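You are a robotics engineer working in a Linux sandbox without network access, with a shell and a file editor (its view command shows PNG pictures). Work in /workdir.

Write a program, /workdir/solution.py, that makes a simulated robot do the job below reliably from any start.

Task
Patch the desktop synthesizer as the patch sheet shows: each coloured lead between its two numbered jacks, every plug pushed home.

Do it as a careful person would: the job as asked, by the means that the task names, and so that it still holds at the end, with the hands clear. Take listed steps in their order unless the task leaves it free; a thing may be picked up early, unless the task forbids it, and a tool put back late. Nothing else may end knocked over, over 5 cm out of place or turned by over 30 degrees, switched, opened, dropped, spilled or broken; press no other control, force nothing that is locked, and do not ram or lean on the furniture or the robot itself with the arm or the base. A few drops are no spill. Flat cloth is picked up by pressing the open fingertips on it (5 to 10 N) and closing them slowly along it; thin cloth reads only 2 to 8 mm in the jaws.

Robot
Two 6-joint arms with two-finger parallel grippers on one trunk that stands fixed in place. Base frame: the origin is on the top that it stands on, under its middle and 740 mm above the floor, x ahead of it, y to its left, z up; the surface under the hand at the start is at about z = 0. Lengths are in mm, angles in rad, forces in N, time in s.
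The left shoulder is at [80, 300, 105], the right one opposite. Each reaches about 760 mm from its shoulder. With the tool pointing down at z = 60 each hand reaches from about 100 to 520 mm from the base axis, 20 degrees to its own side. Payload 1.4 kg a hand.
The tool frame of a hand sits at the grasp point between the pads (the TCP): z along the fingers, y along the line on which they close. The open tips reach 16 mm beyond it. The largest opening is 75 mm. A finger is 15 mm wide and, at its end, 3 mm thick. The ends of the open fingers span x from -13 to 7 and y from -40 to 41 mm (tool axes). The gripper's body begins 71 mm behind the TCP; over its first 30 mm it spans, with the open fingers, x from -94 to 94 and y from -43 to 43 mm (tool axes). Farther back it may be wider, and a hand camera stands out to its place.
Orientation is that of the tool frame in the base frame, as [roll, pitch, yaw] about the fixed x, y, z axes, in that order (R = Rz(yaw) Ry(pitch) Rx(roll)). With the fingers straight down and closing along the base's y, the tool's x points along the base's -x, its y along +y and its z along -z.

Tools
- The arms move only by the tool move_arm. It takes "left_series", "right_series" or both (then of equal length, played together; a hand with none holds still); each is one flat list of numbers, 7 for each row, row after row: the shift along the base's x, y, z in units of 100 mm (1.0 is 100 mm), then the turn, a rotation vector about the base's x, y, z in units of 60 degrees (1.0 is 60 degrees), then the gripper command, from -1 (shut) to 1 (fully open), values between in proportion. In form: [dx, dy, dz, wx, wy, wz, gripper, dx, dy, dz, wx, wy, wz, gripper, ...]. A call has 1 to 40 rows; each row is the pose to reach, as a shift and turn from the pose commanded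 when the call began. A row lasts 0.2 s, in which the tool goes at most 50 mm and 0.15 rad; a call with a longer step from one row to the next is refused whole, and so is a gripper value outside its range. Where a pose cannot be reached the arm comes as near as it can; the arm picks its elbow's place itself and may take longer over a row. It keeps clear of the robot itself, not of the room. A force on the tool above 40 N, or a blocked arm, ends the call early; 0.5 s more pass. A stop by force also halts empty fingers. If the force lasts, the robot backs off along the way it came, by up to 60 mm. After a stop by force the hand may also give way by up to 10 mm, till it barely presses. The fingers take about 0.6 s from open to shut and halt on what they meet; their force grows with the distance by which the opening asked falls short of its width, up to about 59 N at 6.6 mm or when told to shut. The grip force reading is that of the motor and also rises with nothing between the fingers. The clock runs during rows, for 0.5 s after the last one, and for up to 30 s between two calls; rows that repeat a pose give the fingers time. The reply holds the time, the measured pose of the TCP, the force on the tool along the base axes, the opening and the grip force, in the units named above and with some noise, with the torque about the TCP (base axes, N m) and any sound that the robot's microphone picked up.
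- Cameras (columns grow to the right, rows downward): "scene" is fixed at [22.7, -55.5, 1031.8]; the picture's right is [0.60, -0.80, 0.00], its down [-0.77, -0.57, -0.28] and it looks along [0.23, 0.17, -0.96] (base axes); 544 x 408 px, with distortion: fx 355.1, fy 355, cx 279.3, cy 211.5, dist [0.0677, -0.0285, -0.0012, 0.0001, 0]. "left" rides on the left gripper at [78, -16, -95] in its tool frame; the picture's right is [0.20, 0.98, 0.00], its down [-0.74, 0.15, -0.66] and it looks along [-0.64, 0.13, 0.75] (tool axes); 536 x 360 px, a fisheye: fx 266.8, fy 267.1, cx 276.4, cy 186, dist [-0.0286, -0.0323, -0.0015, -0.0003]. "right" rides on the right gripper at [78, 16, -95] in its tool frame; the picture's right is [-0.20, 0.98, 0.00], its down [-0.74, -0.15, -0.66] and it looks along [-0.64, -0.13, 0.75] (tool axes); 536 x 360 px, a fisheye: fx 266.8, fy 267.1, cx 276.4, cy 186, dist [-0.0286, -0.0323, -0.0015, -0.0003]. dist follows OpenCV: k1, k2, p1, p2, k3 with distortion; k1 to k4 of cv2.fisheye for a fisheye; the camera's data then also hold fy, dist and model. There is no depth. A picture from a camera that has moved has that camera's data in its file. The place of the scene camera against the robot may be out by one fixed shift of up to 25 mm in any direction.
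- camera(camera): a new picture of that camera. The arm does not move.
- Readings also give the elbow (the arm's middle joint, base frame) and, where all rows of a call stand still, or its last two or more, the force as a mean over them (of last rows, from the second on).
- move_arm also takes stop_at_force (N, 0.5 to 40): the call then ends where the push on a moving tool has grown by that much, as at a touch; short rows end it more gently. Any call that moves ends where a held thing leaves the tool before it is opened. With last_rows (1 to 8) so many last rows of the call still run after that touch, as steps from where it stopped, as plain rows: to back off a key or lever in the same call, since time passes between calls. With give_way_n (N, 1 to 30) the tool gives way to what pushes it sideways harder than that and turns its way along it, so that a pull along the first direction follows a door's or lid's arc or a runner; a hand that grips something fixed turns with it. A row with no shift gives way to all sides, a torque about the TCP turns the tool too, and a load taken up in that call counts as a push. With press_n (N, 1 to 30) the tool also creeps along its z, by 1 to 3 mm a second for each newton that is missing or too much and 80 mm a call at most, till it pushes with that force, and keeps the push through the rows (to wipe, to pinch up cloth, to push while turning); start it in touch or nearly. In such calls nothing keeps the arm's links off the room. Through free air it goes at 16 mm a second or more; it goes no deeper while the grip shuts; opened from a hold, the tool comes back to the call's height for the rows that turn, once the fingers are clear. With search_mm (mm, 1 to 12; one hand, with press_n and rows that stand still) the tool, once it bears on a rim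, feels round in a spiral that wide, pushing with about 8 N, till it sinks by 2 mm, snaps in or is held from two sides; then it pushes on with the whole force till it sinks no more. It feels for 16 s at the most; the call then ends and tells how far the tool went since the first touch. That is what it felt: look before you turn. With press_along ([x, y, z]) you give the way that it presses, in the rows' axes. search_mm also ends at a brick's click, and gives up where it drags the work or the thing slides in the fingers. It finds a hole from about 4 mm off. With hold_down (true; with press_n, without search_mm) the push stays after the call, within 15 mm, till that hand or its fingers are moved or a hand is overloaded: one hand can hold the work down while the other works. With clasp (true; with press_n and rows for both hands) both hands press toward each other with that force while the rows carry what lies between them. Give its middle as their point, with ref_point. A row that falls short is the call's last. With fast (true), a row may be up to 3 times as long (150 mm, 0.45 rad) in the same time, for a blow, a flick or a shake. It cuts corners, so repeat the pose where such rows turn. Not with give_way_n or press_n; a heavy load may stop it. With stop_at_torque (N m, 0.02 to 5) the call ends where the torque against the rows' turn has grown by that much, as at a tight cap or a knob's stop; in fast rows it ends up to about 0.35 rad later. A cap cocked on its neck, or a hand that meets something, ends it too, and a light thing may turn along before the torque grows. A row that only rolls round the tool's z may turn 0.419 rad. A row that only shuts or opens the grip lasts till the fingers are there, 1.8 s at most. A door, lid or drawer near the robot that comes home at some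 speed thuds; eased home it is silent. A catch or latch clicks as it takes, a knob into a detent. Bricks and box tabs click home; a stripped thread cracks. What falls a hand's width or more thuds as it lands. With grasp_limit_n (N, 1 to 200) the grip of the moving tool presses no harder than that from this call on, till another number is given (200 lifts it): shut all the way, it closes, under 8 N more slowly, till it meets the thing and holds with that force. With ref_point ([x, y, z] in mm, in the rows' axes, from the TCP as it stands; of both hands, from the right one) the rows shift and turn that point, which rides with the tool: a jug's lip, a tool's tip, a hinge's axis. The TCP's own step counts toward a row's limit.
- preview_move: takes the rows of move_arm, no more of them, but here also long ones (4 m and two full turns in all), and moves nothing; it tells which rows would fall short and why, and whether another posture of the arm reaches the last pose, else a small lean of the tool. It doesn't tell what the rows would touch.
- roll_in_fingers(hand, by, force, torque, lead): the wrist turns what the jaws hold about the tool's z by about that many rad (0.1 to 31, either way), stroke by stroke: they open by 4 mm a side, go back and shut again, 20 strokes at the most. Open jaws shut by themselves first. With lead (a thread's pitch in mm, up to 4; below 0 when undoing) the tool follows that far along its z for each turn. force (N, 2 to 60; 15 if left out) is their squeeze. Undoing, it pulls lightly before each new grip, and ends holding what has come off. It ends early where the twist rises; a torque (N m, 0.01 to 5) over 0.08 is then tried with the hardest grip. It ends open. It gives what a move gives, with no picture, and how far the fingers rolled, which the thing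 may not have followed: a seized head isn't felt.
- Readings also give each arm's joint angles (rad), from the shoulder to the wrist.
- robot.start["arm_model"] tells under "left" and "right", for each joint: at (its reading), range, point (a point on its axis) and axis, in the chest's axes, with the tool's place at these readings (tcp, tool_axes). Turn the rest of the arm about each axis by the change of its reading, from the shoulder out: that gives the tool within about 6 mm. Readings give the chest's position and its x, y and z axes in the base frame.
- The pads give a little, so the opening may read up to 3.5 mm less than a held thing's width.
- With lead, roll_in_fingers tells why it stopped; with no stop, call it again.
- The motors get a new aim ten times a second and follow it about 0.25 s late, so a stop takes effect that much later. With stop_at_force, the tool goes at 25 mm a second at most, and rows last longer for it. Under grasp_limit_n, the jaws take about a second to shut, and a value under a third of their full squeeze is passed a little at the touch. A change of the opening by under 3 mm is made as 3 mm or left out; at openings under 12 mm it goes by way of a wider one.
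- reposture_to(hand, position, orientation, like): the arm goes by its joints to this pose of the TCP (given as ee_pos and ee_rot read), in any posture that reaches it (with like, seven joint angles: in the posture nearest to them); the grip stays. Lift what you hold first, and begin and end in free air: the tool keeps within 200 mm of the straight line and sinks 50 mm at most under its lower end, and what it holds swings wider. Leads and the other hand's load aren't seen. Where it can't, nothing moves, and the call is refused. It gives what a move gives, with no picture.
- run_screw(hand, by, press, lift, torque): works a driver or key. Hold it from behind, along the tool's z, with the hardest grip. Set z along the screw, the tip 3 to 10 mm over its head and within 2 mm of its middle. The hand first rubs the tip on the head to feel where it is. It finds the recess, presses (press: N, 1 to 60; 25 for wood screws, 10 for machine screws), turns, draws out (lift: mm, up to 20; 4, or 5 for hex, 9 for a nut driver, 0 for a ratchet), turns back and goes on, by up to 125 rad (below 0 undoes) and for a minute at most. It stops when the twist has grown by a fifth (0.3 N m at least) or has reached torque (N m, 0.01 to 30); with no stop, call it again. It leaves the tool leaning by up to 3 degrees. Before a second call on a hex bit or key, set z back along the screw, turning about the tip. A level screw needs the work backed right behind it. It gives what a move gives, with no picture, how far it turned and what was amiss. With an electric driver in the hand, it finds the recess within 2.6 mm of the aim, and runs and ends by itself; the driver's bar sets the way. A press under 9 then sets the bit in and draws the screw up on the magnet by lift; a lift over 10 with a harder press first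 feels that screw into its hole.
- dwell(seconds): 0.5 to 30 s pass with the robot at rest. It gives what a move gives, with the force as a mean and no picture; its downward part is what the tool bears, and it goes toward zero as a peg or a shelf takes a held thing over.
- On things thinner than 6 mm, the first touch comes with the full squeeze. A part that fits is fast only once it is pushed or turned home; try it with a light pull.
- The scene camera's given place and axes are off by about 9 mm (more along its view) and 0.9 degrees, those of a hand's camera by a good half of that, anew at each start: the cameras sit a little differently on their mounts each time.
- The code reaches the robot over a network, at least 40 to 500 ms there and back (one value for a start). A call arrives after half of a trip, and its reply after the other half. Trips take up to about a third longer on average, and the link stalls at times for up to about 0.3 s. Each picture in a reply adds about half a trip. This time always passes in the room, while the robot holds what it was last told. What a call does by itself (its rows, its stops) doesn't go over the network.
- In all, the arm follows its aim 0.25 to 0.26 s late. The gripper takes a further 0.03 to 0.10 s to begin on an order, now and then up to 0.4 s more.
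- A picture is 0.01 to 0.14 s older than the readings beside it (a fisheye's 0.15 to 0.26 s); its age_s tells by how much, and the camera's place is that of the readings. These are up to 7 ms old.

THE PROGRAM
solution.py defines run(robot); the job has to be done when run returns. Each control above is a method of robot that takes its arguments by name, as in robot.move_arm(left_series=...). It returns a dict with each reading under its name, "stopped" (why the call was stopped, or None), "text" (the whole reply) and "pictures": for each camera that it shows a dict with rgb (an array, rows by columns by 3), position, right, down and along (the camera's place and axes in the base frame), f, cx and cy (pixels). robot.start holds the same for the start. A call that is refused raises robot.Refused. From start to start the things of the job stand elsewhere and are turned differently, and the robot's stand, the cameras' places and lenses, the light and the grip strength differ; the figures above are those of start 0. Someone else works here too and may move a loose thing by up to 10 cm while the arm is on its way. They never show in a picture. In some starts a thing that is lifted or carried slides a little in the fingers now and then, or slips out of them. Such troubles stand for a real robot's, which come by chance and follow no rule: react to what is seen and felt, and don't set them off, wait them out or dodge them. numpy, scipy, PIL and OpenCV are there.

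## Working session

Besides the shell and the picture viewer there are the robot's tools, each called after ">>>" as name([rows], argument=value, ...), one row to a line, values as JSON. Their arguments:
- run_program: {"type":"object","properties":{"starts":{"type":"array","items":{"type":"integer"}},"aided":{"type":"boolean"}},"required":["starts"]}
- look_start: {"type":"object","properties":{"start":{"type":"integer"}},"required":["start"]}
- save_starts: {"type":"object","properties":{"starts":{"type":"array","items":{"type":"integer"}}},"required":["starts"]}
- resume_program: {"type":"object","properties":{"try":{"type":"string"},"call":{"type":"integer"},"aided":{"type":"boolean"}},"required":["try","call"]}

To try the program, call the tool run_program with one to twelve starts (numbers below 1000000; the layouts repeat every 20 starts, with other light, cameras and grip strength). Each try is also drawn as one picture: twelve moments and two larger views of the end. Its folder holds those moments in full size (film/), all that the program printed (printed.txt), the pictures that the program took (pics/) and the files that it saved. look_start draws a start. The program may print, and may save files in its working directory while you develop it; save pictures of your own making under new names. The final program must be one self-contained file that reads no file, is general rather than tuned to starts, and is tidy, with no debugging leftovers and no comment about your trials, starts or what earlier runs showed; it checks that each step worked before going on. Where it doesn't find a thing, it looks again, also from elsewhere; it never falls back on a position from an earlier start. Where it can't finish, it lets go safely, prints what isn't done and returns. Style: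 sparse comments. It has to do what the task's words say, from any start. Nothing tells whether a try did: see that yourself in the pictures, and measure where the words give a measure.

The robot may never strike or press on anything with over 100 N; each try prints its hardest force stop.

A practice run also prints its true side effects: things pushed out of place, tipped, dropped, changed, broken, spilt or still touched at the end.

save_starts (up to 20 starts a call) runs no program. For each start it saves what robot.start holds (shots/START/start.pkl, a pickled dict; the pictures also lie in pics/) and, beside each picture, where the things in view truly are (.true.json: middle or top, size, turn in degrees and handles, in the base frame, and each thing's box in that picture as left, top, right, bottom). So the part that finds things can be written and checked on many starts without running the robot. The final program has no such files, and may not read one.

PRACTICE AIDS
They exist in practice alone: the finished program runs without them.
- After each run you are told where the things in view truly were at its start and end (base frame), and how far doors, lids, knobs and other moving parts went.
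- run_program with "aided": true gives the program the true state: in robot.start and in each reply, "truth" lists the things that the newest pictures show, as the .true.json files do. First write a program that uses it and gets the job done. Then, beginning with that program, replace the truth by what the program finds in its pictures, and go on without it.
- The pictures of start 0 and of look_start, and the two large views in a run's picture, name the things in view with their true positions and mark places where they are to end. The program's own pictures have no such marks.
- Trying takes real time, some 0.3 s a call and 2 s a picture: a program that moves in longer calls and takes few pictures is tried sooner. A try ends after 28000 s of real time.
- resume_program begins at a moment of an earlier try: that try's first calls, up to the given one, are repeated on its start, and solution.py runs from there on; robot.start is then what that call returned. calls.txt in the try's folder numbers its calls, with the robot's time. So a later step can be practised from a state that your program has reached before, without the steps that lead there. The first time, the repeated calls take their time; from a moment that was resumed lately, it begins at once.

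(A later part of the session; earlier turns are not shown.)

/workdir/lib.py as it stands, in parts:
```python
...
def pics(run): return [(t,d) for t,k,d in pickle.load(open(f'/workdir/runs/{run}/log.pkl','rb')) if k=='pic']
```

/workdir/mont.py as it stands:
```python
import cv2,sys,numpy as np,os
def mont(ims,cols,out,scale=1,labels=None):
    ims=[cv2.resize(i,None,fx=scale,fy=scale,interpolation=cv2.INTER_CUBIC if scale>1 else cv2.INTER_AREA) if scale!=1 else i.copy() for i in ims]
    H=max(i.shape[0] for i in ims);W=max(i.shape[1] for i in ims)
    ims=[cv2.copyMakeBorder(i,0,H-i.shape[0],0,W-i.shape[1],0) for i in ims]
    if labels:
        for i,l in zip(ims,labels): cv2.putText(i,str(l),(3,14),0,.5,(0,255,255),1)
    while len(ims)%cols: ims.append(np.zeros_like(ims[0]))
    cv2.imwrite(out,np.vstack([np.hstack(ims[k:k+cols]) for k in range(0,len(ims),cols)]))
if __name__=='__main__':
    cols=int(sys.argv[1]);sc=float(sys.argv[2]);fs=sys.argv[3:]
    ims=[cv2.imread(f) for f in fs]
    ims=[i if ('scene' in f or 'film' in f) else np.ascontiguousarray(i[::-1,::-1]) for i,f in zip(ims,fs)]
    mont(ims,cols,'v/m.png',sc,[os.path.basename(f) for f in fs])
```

View /workdir/v/m.png

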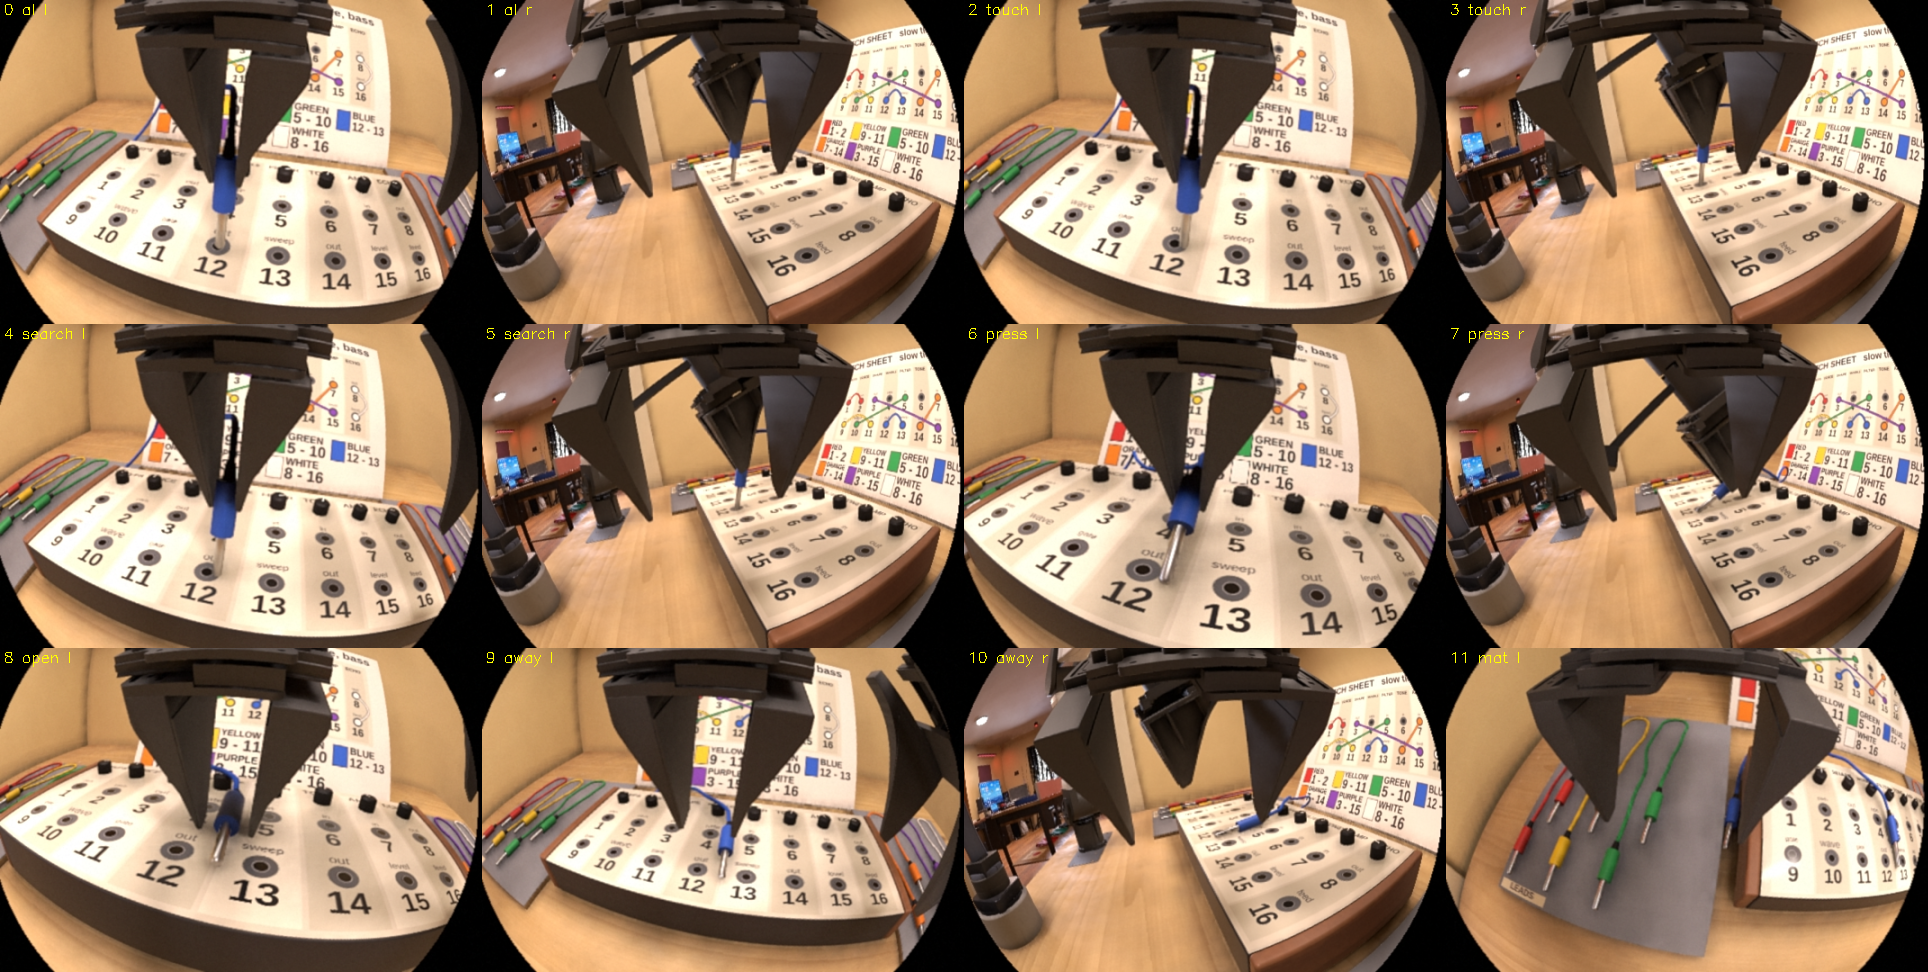

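```bash
cd /workdir; ls; cat kin.py; cat lib.py
```

```text
__pycache__
kin.py
lib.py
m1.py
m2.py
m3.py
mont.py
pics
runs
shots
show.py
solution.py
start0
v
import numpy as np, pickle
from scipy.spatial.transform import Rotation as Rot
IDX=[0,1,3,4,5,6]
def rv(v): return Rot.from_rotvec(v).as_matrix()
class Kin:
    def __init__(s,start,side):
        m=start['arm_model'][side]; c=np.array(start['chest position'])
        s.at=np.array(m['at'])[IDX]; s.rng=np.array(m['range'])[IDX]
        s.pt=np.array(m['point'])[IDX]+c; s.ax=np.array(m['axis'])[IDX]; s.ax/=np.linalg.norm(s.ax,axis=1)[:,None]
        s.tcp=np.array(m['tcp'])+c; s.R=Rot.from_matrix(np.array(m['tool_axes']).T).as_matrix()
    def fk(s,q,full=False):
        R=np.eye(3);t=np.zeros(3);P=[];A=[]
        for i in range(6):
            P.append(R@s.pt[i]+t);A.append(R@s.ax[i])
            r=rv(s.ax[i]*(q[i]-s.at[i])); t=t+R@(s.pt[i]-r@s.pt[i]); R=R@r
        if full: return R@s.tcp+t,R@s.R,np.array(P),np.array(A)
        return R@s.tcp+t,R@s.R
    def ik(s,p,R,q=None):
        q=s.at.copy() if q is None else q.copy()
        for _ in range(60):
            p0,R0,P,A=s.fk(q,True)
            e=np.r_[p-p0,200*Rot.from_matrix(R@R0.T).as_rotvec()]
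            if np.linalg.norm(e)<.05: break
            J=np.vstack([np.cross(A,p0-P).T,200*A.T])
            d=np.linalg.solve(J.T@J+50*np.eye(6),J.T@e)
            q=np.clip(q+d*min(1,.4/np.abs(d).max()),s.rng[:,0],s.rng[:,1])
        return q,np.linalg.norm(e)
DOWN=np.diag([-1.,1,-1])
def tool(yaw,tilt):
    return rv([0,0,yaw])@rv([0,-tilt,0])@DOWN
if __name__=='__main__':
    np.set_printoptions(precision=2,suppress=True)
    s=pickle.load(open('shots/0/start.pkl','rb')); k=Kin(s,'left')
    print(tool(0,.5))
    print('pick: max back tilt')
    for y in (125,175,225,300,400,475,525):
        row=[]
        for x in (200,215,260,290,340,400,450):
            best=None
            for t in range(0,80,2):
                q,e=k.ik(np.array([x,y,15.]),tool(0,-np.radians(t)))
                if e<1: best=t
            row.append(best)
        print(y,row)
    for yaw in (30,0,-30,-60,-90):
      print('insert yaw',yaw)
      for y in (250,200,100,0,-100,-150):
        row=[]
        for x in (230,280,340):
            ok=[t for t in range(0,80,5) if k.ik(np.array([x,y,80.]),tool(np.radians(yaw),np.radians(t)))[1]<1]
            row.append((min(ok),max(ok)) if ok else None)
        print(y,row)
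import numpy as np, cv2, pickle, time
from scipy.spatial.transform import Rotation as Rot
np.set_printoptions(precision=2,suppress=True,linewidth=160)
IDX=[0,1,3,4,5,6]
DOWN=np.diag([-1.,1,-1])
def rv(v): return Rot.from_rotvec(v).as_matrix()
def lg(R): return Rot.from_matrix(R).as_rotvec()
def tool(yaw,tilt): return rv([0,0,np.radians(yaw)])@rv([0,-np.radians(tilt),0])@DOWN
from kin import Kin
class Cam:
    def __init__(s,pic):
        s.rgb=pic['rgb']; s.p=np.array(pic['position'],float)
        s.R=Rot.from_matrix(np.array([pic['right'],pic['down'],pic['along']]).T).as_matrix()
        s.f=np.array([pic['f'],pic['fy']]); s.c=np.array([pic['cx'],pic['cy']]); s.d=np.array(pic['dist'],float)
        s.fish=pic['model']=='fisheye'
    def pix(s,X):
        X=np.asarray(X,float)
        if s.fish:
            r=np.hypot(X[...,0],X[...,1])+1e-9; t=np.minimum(np.arctan2(r,X[...,2]),1.35); t2=t*t
            k=t*(1+t2*(s.d[0]+t2*(s.d[1]+t2*(s.d[2]+t2*s.d[3]))))/r
            return X[...,:2]*k[...,None]*s.f+s.c
        x=X[...,0]/X[...,2];y=X[...,1]/X[...,2];r2=x*x+y*y;k1,k2,p1,p2,k3=s.d
        k=1+r2*(k1+r2*(k2+r2*k3))
        return np.stack([x*k+2*p1*x*y+p2*(r2+2*x*x),y*k+p1*(r2+2*y*y)+2*p2*x*y],-1)*s.f+s.c
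    def proj(s,P): return s.pix((np.asarray(P,float)-s.p)@s.R)
    def rays(s,uv):
        uv=np.asarray(uv,float); K=np.array([[s.f[0],0,s.c[0]],[0,s.f[1],s.c[1]],[0,0,1]])
        u=(cv2.fisheye.undistortPoints if s.fish else cv2.undistortPoints)(uv.reshape(-1,1,2),K,s.d).reshape(-1,2)
        u=np.c_[u,np.ones(len(u))]; return (u/np.linalg.norm(u,axis=1)[:,None]).reshape(uv.shape[:-1]+(3,))
    def hit(s,uv,z):
        r=s.rays(uv)@s.R.T; return s.p+r*((z-s.p[2])/r[...,2])[...,None]
    def top(s,x0,x1,y0,y1,z,res=1.):
        X,Y=np.meshgrid(np.arange(x1,x0,-res),np.arange(y1,y0,-res),indexing='ij')
        uv=s.proj(np.stack([X,Y,np.full_like(X,z)],-1).astype(float)).astype(np.float32)
        return cv2.remap(s.rgb,uv[...,0],uv[...,1],cv2.INTER_CUBIC)
LOG=[]
class Arm:
    def __init__(s,robot,side,st):
        s.robot=robot;s.side=side;s.st=st; s.k=Kin(robot.start if 'arm_model' in robot.start else pickle.load(open('/workdir/shots/0/start.pkl','rb')),side)
        s.cp,s.cR=s.pose(); s.g=s.st[side+'_grip_width']/37.5-1
    def pose(s): return np.array(s.st[s.side+'_ee_pos']),Rot.from_euler('xyz',s.st[s.side+'_ee_rot']).as_matrix()
    def q(s): return np.array(s.st[s.side+'_joint angles'])[IDX]
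    def play(s,poses,g=None,tag='',**kw):
        if g is not None: s.g=g
        rows=[]
        for p,R in poses: rows+=[*((p-s.cp)/100),*(lg(R@s.cR.T)/np.radians(60)),float(np.clip(s.g,-1,1))]
        r=s.robot.move_arm(**{s.side+'_series':[float(v) for v in rows]},**kw); s.st.update(r)
        s.cp,s.cR=poses[-1]
        p,R=s.pose()
        extra=[l for l in r['text'].split('\n') if not any(l.startswith(k) for k in ('t:','left_','right_','chest','left joints','right joints'))]
        print(tag,s.side,'t',r['t'],'p',p,'err',p-s.cp,np.degrees(lg(R@s.cR.T)),'F',r[s.side+'_contact_force'],'w',r[s.side+'_grip_width'],r[s.side+'_gripper_force'],r['stopped'],extra)
        if r['stopped'] or 'out of reach' in r['text'] or 'press_n' in kw: s.cp,s.cR=p,R
        LOG.append((tag,'move',{k:v for k,v in r.items() if k!='pictures'}))
        return r
    def line(s,p,R=None,g=None,step=30,hold=1,**kw):
        R=s.cR if R is None else R
        d=np.array(p,float)-s.cp; w=lg(R@s.cR.T); n=int(max(np.linalg.norm(d)/step,np.linalg.norm(w)/.12))+1
        return s.play([(s.cp+d*i/n,rv(w*i/n)@s.cR) for i in list(range(1,n+1))+[n]*hold],g,**kw)
    def go(s,p,R,g=None,**kw):
        q0,_=s.k.ik(s.cp,s.cR,s.q()); q1,e=s.k.ik(np.array(p,float),R,q0)
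        if e>1: print('UNREACHABLE',p,e)
        n=2
        while True:
            P=[s.k.fk(q0+(q1-q0)*i/n) for i in range(n+1)]
            if all(np.linalg.norm(a[0]-b[0])<40 and np.linalg.norm(lg(a[1]@b[1].T))<.13 for a,b in zip(P,P[1:])): break
            n+=1
        return s.play(P[1:]+[P[-1]],g,**kw)
    def look(s,tag=''):
        r=s.robot.camera(camera=s.side); LOG.append((tag,'pic',{**{k:v for k,v in s.st.items() if k not in('pictures','arm_model')},'side':s.side,'pic':r['pictures'][s.side],'truth':r.get('truth')})); return Cam(r['pictures'][s.side])
def scene(robot,tag=''):
    r=robot.camera(camera='scene'); LOG.append((tag,'pic',{'side':'scene','pic':r['pictures']['scene'],'truth':r.get('truth')}))
def save(): pickle.dump(LOG,open('log.pkl','wb'))
def pics(run): return [(t,d) for t,k,d in pickle.load(open(f'/workdir/runs/{run}/log.pkl','rb')) if k=='pic']
```

```bash
cd /workdir; cat solution.py; cat m2.py; cat show.py; ls runs runs/*
```

```text
import sys; sys.path.insert(0,'/workdir')
from lib import *
def run(robot):

    st=dict(robot.start); st.update(robot.dwell(seconds=.5)); L=Arm(robot,'left',st); R=Arm(robot,'right',st)
    try:
        L.g=-1; tgt=L.cp+[10,-11,-2]
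        for i in range(3): L.line(L.cp+tgt-L.pose()[0],tag='al')
        L.look('al'); R.look('al')
        L.line(L.cp+[0,0,-20],step=2,hold=0,stop_at_force=7,tag='touch'); L.look('touch'); R.look('touch')
        L.play([(L.cp,L.cR)]*10,tag='search',press_n=15,press_along=[0,0,-1],search_mm=6); L.look('search'); R.look('search')
        L.play([(L.cp,L.cR)]*10,tag='press',press_n=25,press_along=[0,0,-1]); L.look('press'); R.look('press')
        L.line(L.cp,g=-.3,hold=3,tag='open'); L.look('open')
        L.line(L.cp+[-40,0,90],tag='away'); L.look('away'); R.look('away')
        L.go([300,300,150],tool(0,5),1);L.look('mat'); scene(robot)
    finally: save()
from lib import *
from mont import mont
from scipy.optimize import least_squares
from scipy import ndimage as ni
S=[(t,d) for t,d in pics('003_start0') if t[0]=='c' or t in('after','p0','p1','p2','p3')]
def templ(res):
    r=np.hypot(*np.meshgrid(*[np.arange(-12,12.01,res)]*2))
    t=np.where(r<3.2,.15,np.where(r<8,.45,1.)); return cv2.GaussianBlur(t.astype(np.float32),(0,0),1/res*.7)
obs=[]
G=np.array([[x,y] for x in (0,-52) for y in 40*(3.5-np.arange(8))],float)
for t,d in S:
    c=Cam(d['pic']); res=.5
    im=c.top(220,440,-150,250,58,res); g=im.mean(2).astype(np.float32)
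    T=templ(res); m=cv2.matchTemplate(g,T,cv2.TM_CCOEFF_NORMED); h=T.shape[0]//2
    pk=np.argwhere((m==ni.maximum_filter(m,21))&(m>.85)&(ni.minimum_filter(g,41)[h:-h,h:-h]>8))
    xy=np.c_[440-(pk[:,0]+h)*res,250-(pk[:,1]+h)*res]
    D=np.linalg.norm(xy[:,None]-(G+[345,55]),axis=2); ok=D.min(1)<15
    obs.append((t,d,c,D.argmin(1)[ok],c.proj(np.c_[xy[ok],np.full(ok.sum(),58)])))
k=Kin(pickle.load(open('shots/0/start.pkl','rb')),'left')
t,d,c,_,_=obs[0]
def tp(d): return np.array(d['left_ee_pos']),Rot.from_euler('xyz',d['left_ee_rot']).as_matrix()
for t,d,c,_,_ in obs:
    p,R=tp(d); p1,R1=k.fk(np.array(d['left_joint angles'])[IDX]); print(t,R.T@(c.p-p),np.degrees(lg(R.T@c.R)),p1-p,np.degrees(lg(R1@R.T)))
def res(x):
    P=np.c_[G[:,0]/52*x[0],G[:,1]/40*x[1],np.zeros(16)]+x[2:5]; out=[]
    for i,(t,d,c,j,uv) in enumerate(obs):
        q=np.array(d['left_joint angles'])[IDX]
        p0,R0=k.fk(q); p1,R1=k.fk(q+x[5:11])
        cR=R1@rv(x[14:17])@R0.T@c.R; cp=p1+R1@(R0.T@(c.p-p0)+x[11:14])
        out.append((c.pix((P[j]-cp)@cR)-uv).ravel())
    out+= [x[5:11]/.05,x[11:14]/5,x[14:17]/.01]
    return np.concatenate(out)
r=least_squares(res,np.r_[52,40,345,55,58,np.zeros(12)],loss='soft_l1',x_scale='jac')
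print(r.x[:5],np.degrees(r.x[5:11]),r.x[11:14],np.degrees(r.x[14:]),np.std(r.fun),np.median(abs(r.fun)))
from lib import *
from mont import mont
import sys
run=sys.argv[1]; cols=int(sys.argv[2]); sc=float(sys.argv[3])
P=pics(run); idx=list(range(len(P)))
if len(sys.argv)>4: 
    idx=[]
    for a in sys.argv[4:]:
        idx+=list(range(len(P)))[slice(*[int(v) if v else None for v in a.split(':')])] if ':' in a else [int(a)]
mont([np.ascontiguousarray(P[i][1]['pic']['rgb'][:,:,::-1] if P[i][1]['side']=='scene' else P[i][1]['pic']['rgb'][::-1,::-1,::-1]) for i in idx],cols,'v/m.png',sc,[f"{i} {P[i][0]} {P[i][1]['side'][0]}" for i in idx])
runs:
002_start0
003_start0
004_start0
005_start0
006_start0
007_start0
008_start0
009_start0

runs/002_start0:
calls.txt
film
film.png
log.pkl
pics
printed.txt
solution.py

runs/003_start0:
calls.txt
film
film.png
log.pkl
pics
printed.txt
solution.py

runs/004_start0:
calls.txt
film
film.png
log.pkl
pics
printed.txt
solution.py

runs/005_start0:
calls.txt
film
film.png
log.pkl
pics
printed.txt
solution.py

runs/006_start0:
calls.txt
film
film.png
log.pkl
pics
printed.txt
solution.py

runs/007_start0:
calls.txt
film
film.png
log.pkl
pics
printed.txt
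solution.py

runs/008_start0:
calls.txt
film
film.png
log.pkl
pics
printed.txt
solution.py

runs/009_start0:
calls.txt
film
film.png
log.pkl
pics
printed.txt
solution.py
```

View /workdir/start0/pics/000_scene.png

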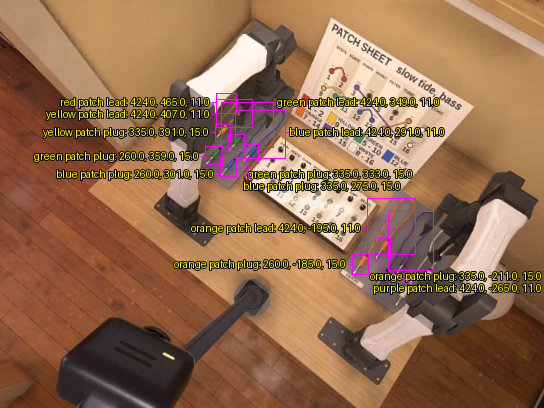

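```bash
cd /workdir; python show.py 009_start0 3 1; cat runs/009_start0/printed.txt; cat runs/007_start0/solution.py; cat runs/007_start0/printed.txt | cut -c1-220
```

```text
al left t 34.6 p [294.3  65.2 122.3] err [-1.1  0.9 -0.2] [ 0.05  0.   -0.04] F [-1.6, 2.9, -0.7] w 12.6 58.7 None []
al left t 35.7 p [295.9  63.7 122. ] err [-0.6  0.3 -0.7] [-0.    0.06 -0.11] F [-1.7, 3.3, -2.5] w 12.6 58.5 None []
al left t 36.7 p [295.3  62.9 122.2] err [-0.7 -1.1 -1. ] [-0.    0.06 -0.23] F [-1.0, 3.8, -2.7] w 12.6 59.5 None []
touch left t 39.6 p [297.9  59.9 116.7] err [ 1.9 -4.1 13.5] [-0.75 -0.69 -0.24] F [0.1, 0.9, 0.5] w 12.6 58.9 stopped in row 10 (left hand): the force on the tool changed by as much as was asked; the commanded pose now lies on the row's line, as far along as the tool got ["stopped in row 10 (left hand): the force on the tool changed by as much as was asked; the commanded pose now lies on the row's line, as far along as the tool got"]
search left t 57.4 p [299.6  57.3 114.3] err [ 1.7 -2.6 -2.4] [-0.21 -2.46 -0.73] F [-1.1, 4.6, 11.7] w 12.6 59.2 None ['the left tool went since the first touch: [2.8, -1.1, -1.4]']
press left t 60.3 p [324.8  51.1  86.2] err [ 25.2  -6.2 -28.1] [-0.11 -5.5   1.48] F [3.5, 2.6, 10.1] w 12.6 59.0 None ["left hand out of reach, approached as far as the arm can: row 10 (row 10: the arm would meet the robot's body; short by 0.0 mm and 0.0 rad)"]
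open left t 62.2 p [311.8  45.3  71.1] err [-13.   -5.8 -15.1] [-0.26  3.61 -0.57] F [1.5, -0.5, 7.1] w 26.6 0.1 None []
away left t 64.0 p [256.1  49.4 138.7] err [-28.7  -1.7 -37.5] [ 1.68  8.77 -1.13] F [0.3, 1.2, -2.2] w 26.6 0.0 None []
 left t 66.7 p [272.4 295.6 119.8] err [-27.6  -4.4 -30.2] [ 0.3   8.26 -1.29] F [4.7, 0.1, 1.6] w 74.9 0.1 None []
import sys; sys.path.insert(0,'/workdir')
from lib import *
def run(robot):
    st=dict(robot.start); L=Arm(robot,'left',st); R=Arm(robot,'right',st)
    off=np.radians([-0.38,0.62,0.58,1.1,-1.04,0.38])
    def rd(p,Rr):
        q,e=L.k.ik(np.array(p,float),Rr,L.q()); 
        if e>1: print('unreach',e)
        return L.k.fk(q-off)
    try:
        R.go([190,40,110],tool(75,55),1,tag='see')
        T=tool(0,-20); G=np.array([265,298,15.]); P=G-9*T[:,2]
        L.go(*rd(P+[0,0,25],T),-.15,tag='pre')
        L.line(*rd(P+[0,0,-20],T),step=3,hold=0,stop_at_force=6,tag='touch')
        L.line(L.cp,g=-1,hold=4,tag='grip'); L.look('grip')
        L.line(L.cp+[0,0,40],tag='lift')
        J=np.array([275,243,36.]); Ln=50
        def at(tau,lean,dy=0,yaw=90):
            T=tool(yaw,tau); a=np.radians(lean)
            return rd(J+[0,-Ln*np.sin(a)+dy,Ln*np.cos(a)]-9*T[:,2],T)
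        L.go(*rd([280,300,100],tool(45,10)),tag='mid')
        L.go(*at(25,-45,10),tag='over'); L.look('over'); R.look('over')
        L.line(L.cp,hold=2,grasp_limit_n=3,tag='light');L.look('light')
        for k in range(3):
            poses=[]
            for a in np.linspace(0,1/3,5)[1:]+k/3:
                poses.append(at(25,-45+50*a,-4))
            L.play(poses,tag='pivot'); L.look('pivot'); R.look('pivot')
        L.line(L.cp,hold=2,grasp_limit_n=200,tag='firm')
        L.line(L.cp+[0,10,0],tag='off');L.line(L.cp+[0,0,40],tag='up');  L.look('up'); R.look('up')
        R.go([250,-70,130],tool(90,40),1,tag='see')
        J=np.array([339.3-53,50.9+21,49.5+12])
        L.go(*at(20,0,0,0),tag='hover');  L.look('hover'); R.look('hover'); scene(robot,'hover')
    finally: save()
see right t 3.4 p [194.3  40.4 108.9] err [ 4.3   0.41 -1.1 ] [-0.77  0.23 -0.68] F [2.3, 1.9, 0.9] w 74.9 0.1 None []
pre left t 5.1 p [276.6 298.5  48.6] err [ 0.69 -1.33 -0.79] [-0.5   0.24  0.22] F [4.0, 0.0, -0.4] w 31.8 0.1 None []
touch left t 8.4 p [278.7 297.9  24.4] err [ 1.91 -1.92 20.21] [-0.4  -0.62  0.13] F [-0.8, -0.2, 0.9] w 31.8 0.1 stopped in row 14 (left hand): the force on the tool changed by as much as was asked; the commanded pose n
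grip left t 10.2 p [278.6 299.3  24.3] err [-0.1  1.4 -0.1] [ 0.11 -0.    0.14] F [-0.7, -0.2, 0.4] w 12.6 58.4 None []
lift left t 11.6 p [275.7 298.8  59.9] err [-3.   0.9 -4.5] [ 0.13  1.32 -0.03] F [-1.2, 0.4, -2.2] w 12.6 59.3 None []
mid left t 14.0 p [285.4 301.8 104.6] err [-1.67 -0.29 -0.11] [-0.56  1.   -0.79] F [1.9, -0.9, -0.1] w 12.6 59.6 None []
over left t 16.2 p [283.3 284.9  87.1] err [0.37 0.48 2.58] [-1.52 -0.32 -0.16] F [0.9, 0.5, 1.2] w 12.6 59.1 None []
light left t 17.8 p [282.6 285.1  86.3] err [-0.33  0.68  1.78] [-1.46 -0.11 -0.12] F [0.8, 0.5, 0.8] w 13.6 7.4 None []
pivot left t 19.9 p [277.5 266.2  89.9] err [-5.2   8.27 -3.05] [0.76 0.82 0.42] F [-1.9, 3.7, -1.7] w 13.6 5.9 None []
pivot left t 21.6 p [277.3 254.1  95.9] err [-5.23 10.22 -1.94] [1.19 0.62 0.46] F [-2.8, 3.4, -2.2] w 13.6 6.1 None []
pivot left t 23.4 p [276.4 239.9  96.9] err [-6.02 10.95 -1.71] [1.57 0.67 0.34] F [-3.2, 5.1, -2.1] w 13.6 6.7 None []
firm left t 24.9 p [276.3 238.6  96.9] err [-6.12  9.65 -1.71] [1.45 0.51 0.21] F [-0.4, 3.6, -1.1] w 12.6 58.9 None []
off left t 25.9 p [279.4 241.9  97.3] err [-3.02  2.95 -1.31] [0.54 0.56 0.17] F [1.4, -2.5, -0.3] w 12.6 59.4 None []
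up left t 27.1 p [279.6 240.9 134.1] err [-2.82  1.95 -4.51] [0.25 0.87 0.03] F [-0.7, 0.3, -2.5] w 12.6 58.9 None []
see right t 29.1 p [250.9 -70.1 125.7] err [ 0.9 -0.1 -4.3] [-0.81 -0.37 -0.96] F [-2.7, -0.5, -2.0] w 74.9 0.1 None []
hover left t 32.5 p [285.5  75.3 124.4] err [-3.08  7.65 -2.57] [1.13 0.92 0.78] F [0.0, 1.1, 0.4] w 12.6 59.5 None []
```

View /workdir/v/m.png

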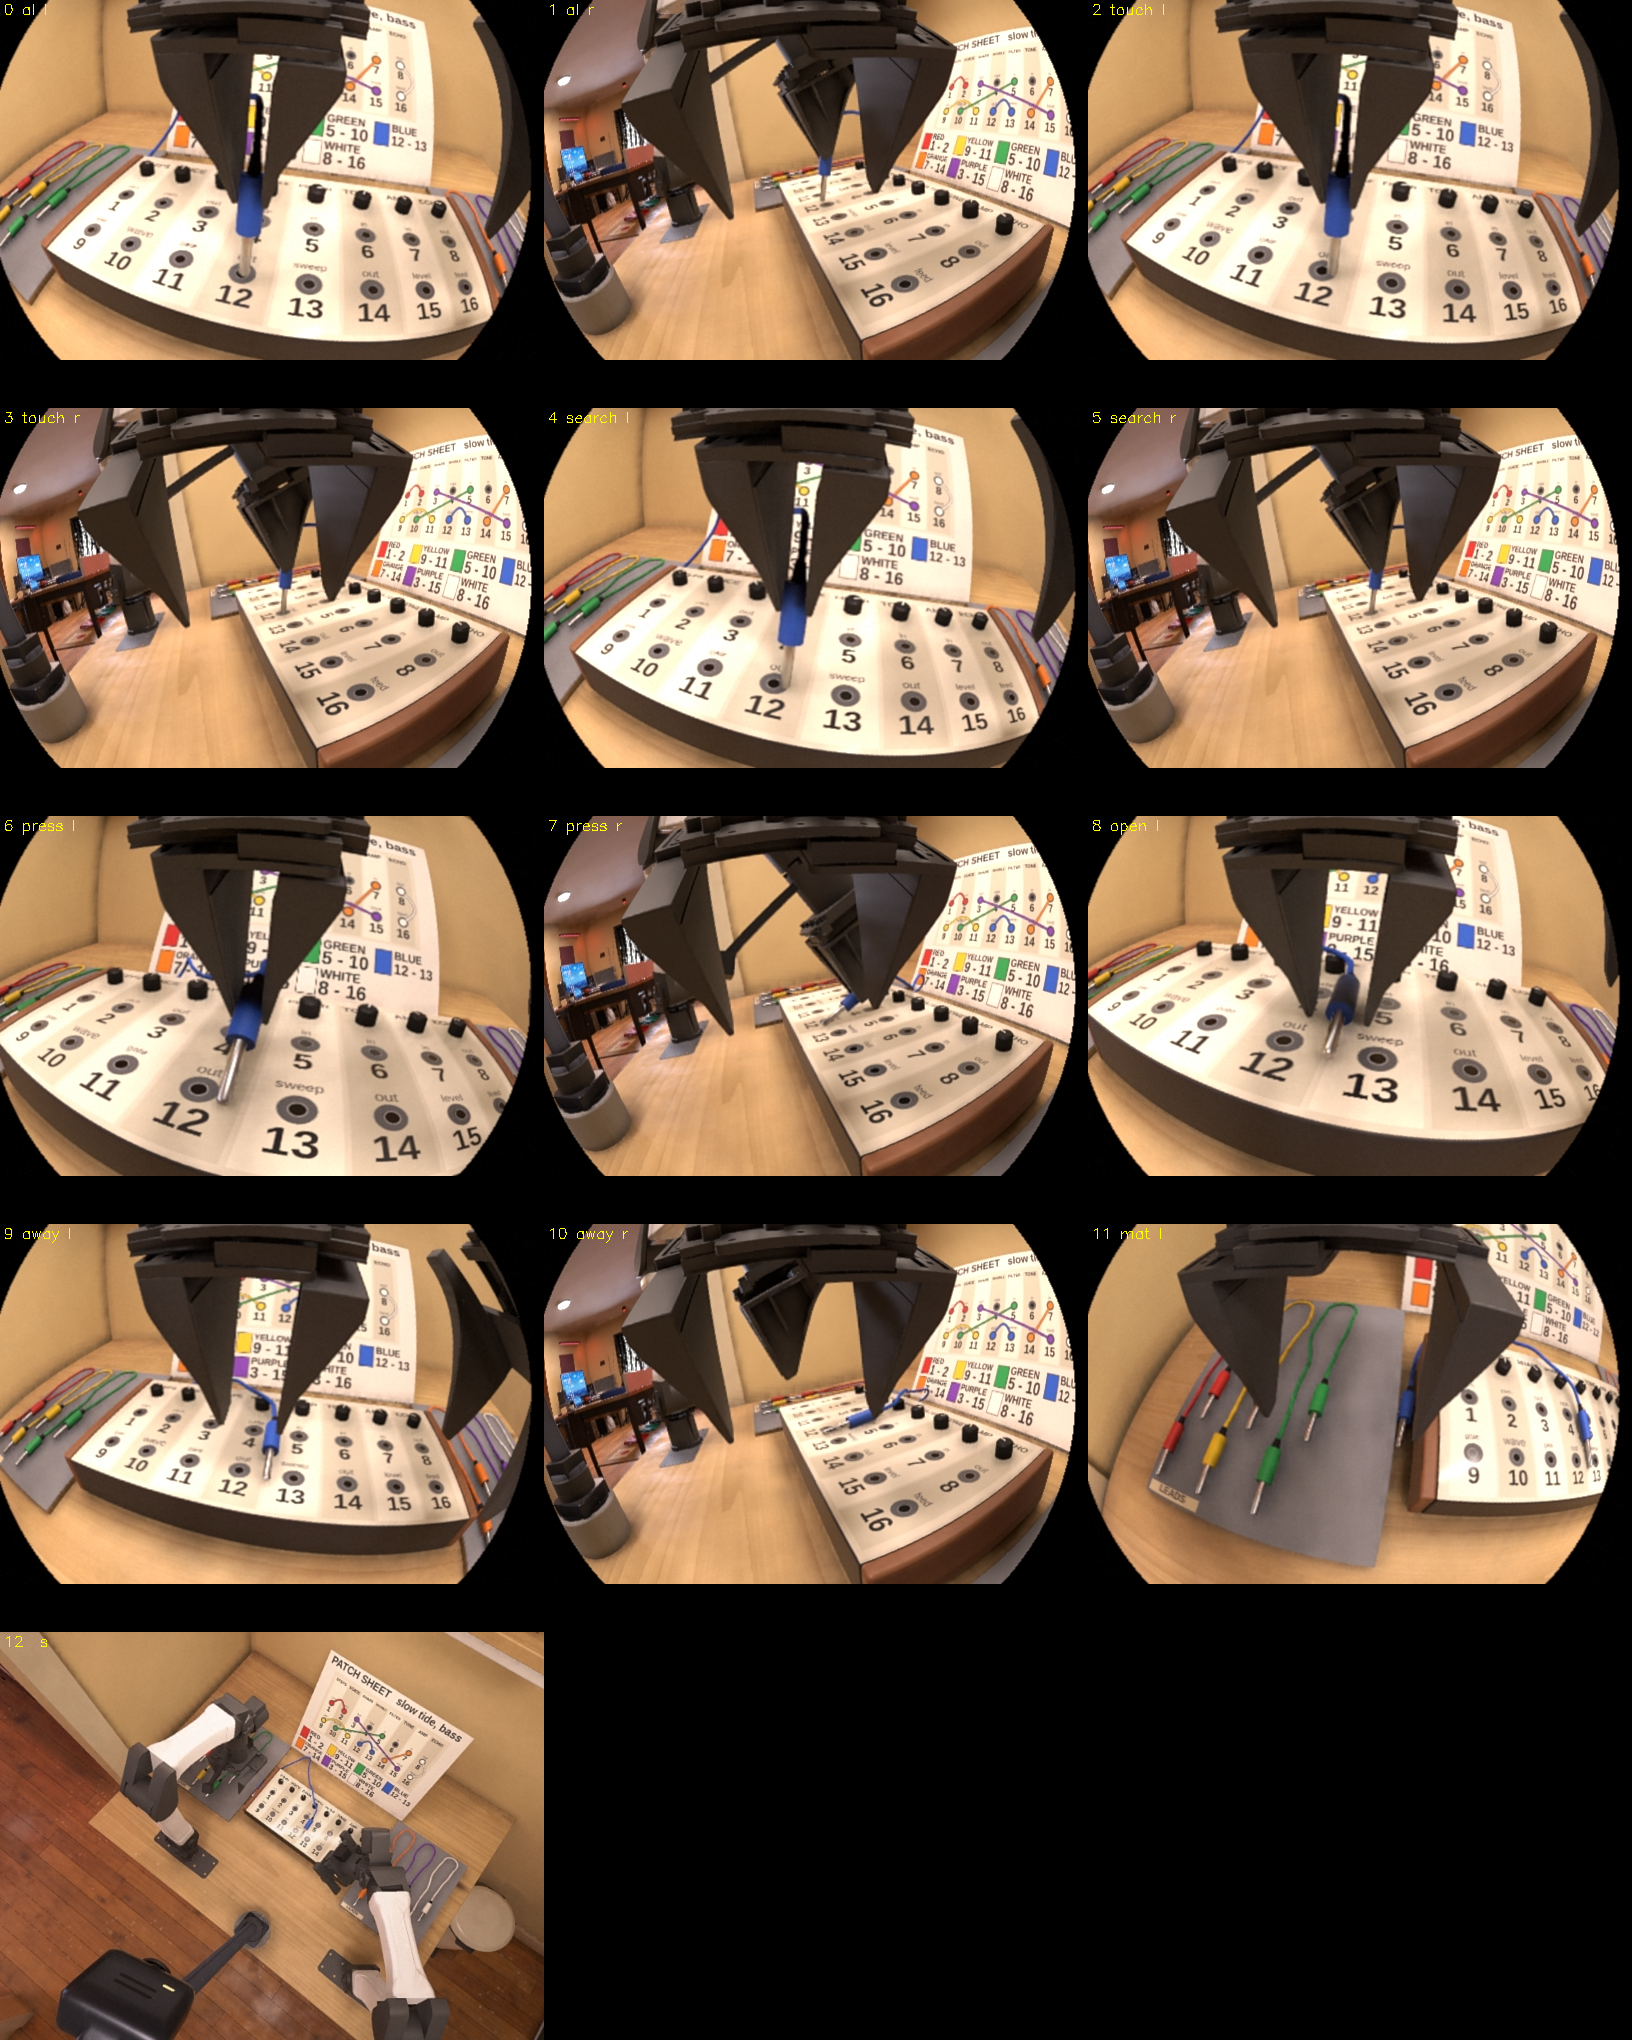

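```bash
cd /workdir; cat > z.py <<'E'
from lib import *
from mont import mont
ims=[];lab=[]
for run,idx in (('007_start0',None),('009_start0',None)):
    for i,(t,d) in enumerate(pics(run)):
        if d['side']=='left' and t in('grip','over','pivot','up','hover','al','touch','press'):
            im=d['pic']['rgb'][::-1,::-1,::-1]
            ims.append(np.ascontiguousarray(im[130:320,195:305]));lab.append(t)
mont(ims,5,'v/m.png',3,lab)
E
python z.py; cat mont.py; cat runs/009_start0/calls.txt | tail -30 | cut -c1-200
```

```text
import cv2,sys,numpy as np,os
def mont(ims,cols,out,scale=1,labels=None):
    ims=[cv2.resize(i,None,fx=scale,fy=scale,interpolation=cv2.INTER_CUBIC if scale>1 else cv2.INTER_AREA) if scale!=1 else i.copy() for i in ims]
    H=max(i.shape[0] for i in ims);W=max(i.shape[1] for i in ims)
    ims=[cv2.copyMakeBorder(i,0,H-i.shape[0],0,W-i.shape[1],0) for i in ims]
    if labels:
        for i,l in zip(ims,labels): cv2.putText(i,str(l),(3,14),0,.5,(0,255,255),1)
    while len(ims)%cols: ims.append(np.zeros_like(ims[0]))
    cv2.imwrite(out,np.vstack([np.hstack(ims[k:k+cols]) for k in range(0,len(ims),cols)]))
if __name__=='__main__':
    cols=int(sys.argv[1]);sc=float(sys.argv[2]);fs=sys.argv[3:]
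    ims=[cv2.imread(f) for f in fs]
    ims=[i if ('scene' in f or 'film' in f) else np.ascontiguousarray(i[::-1,::-1]) for i,f in zip(ims,fs)]
    mont(ims,cols,'v/m.png',sc,[os.path.basename(f) for f in fs])
22 24.9 s move_arm
23 25.9 s move_arm
24 27.1 s move_arm
25 27.3 s camera
26 27.4 s camera
27 29.1 s move_arm
28 32.5 s move_arm
29 33.6 s dwell
30 34.6 s move_arm
31 35.7 s move_arm
32 36.7 s move_arm
33 36.8 s camera
34 36.9 s camera
35 39.6 s move_arm
36 39.7 s camera
37 39.9 s camera
38 57.4 s move_arm
39 57.5 s camera
40 57.6 s camera
41 60.3 s move_arm
42 60.4 s camera
43 60.6 s camera
44 62.2 s move_arm
45 62.3 s camera
46 64.0 s move_arm
47 64.1 s camera
48 64.3 s camera
49 66.7 s move_arm
50 66.8 s camera
51 67.0 s camera
```

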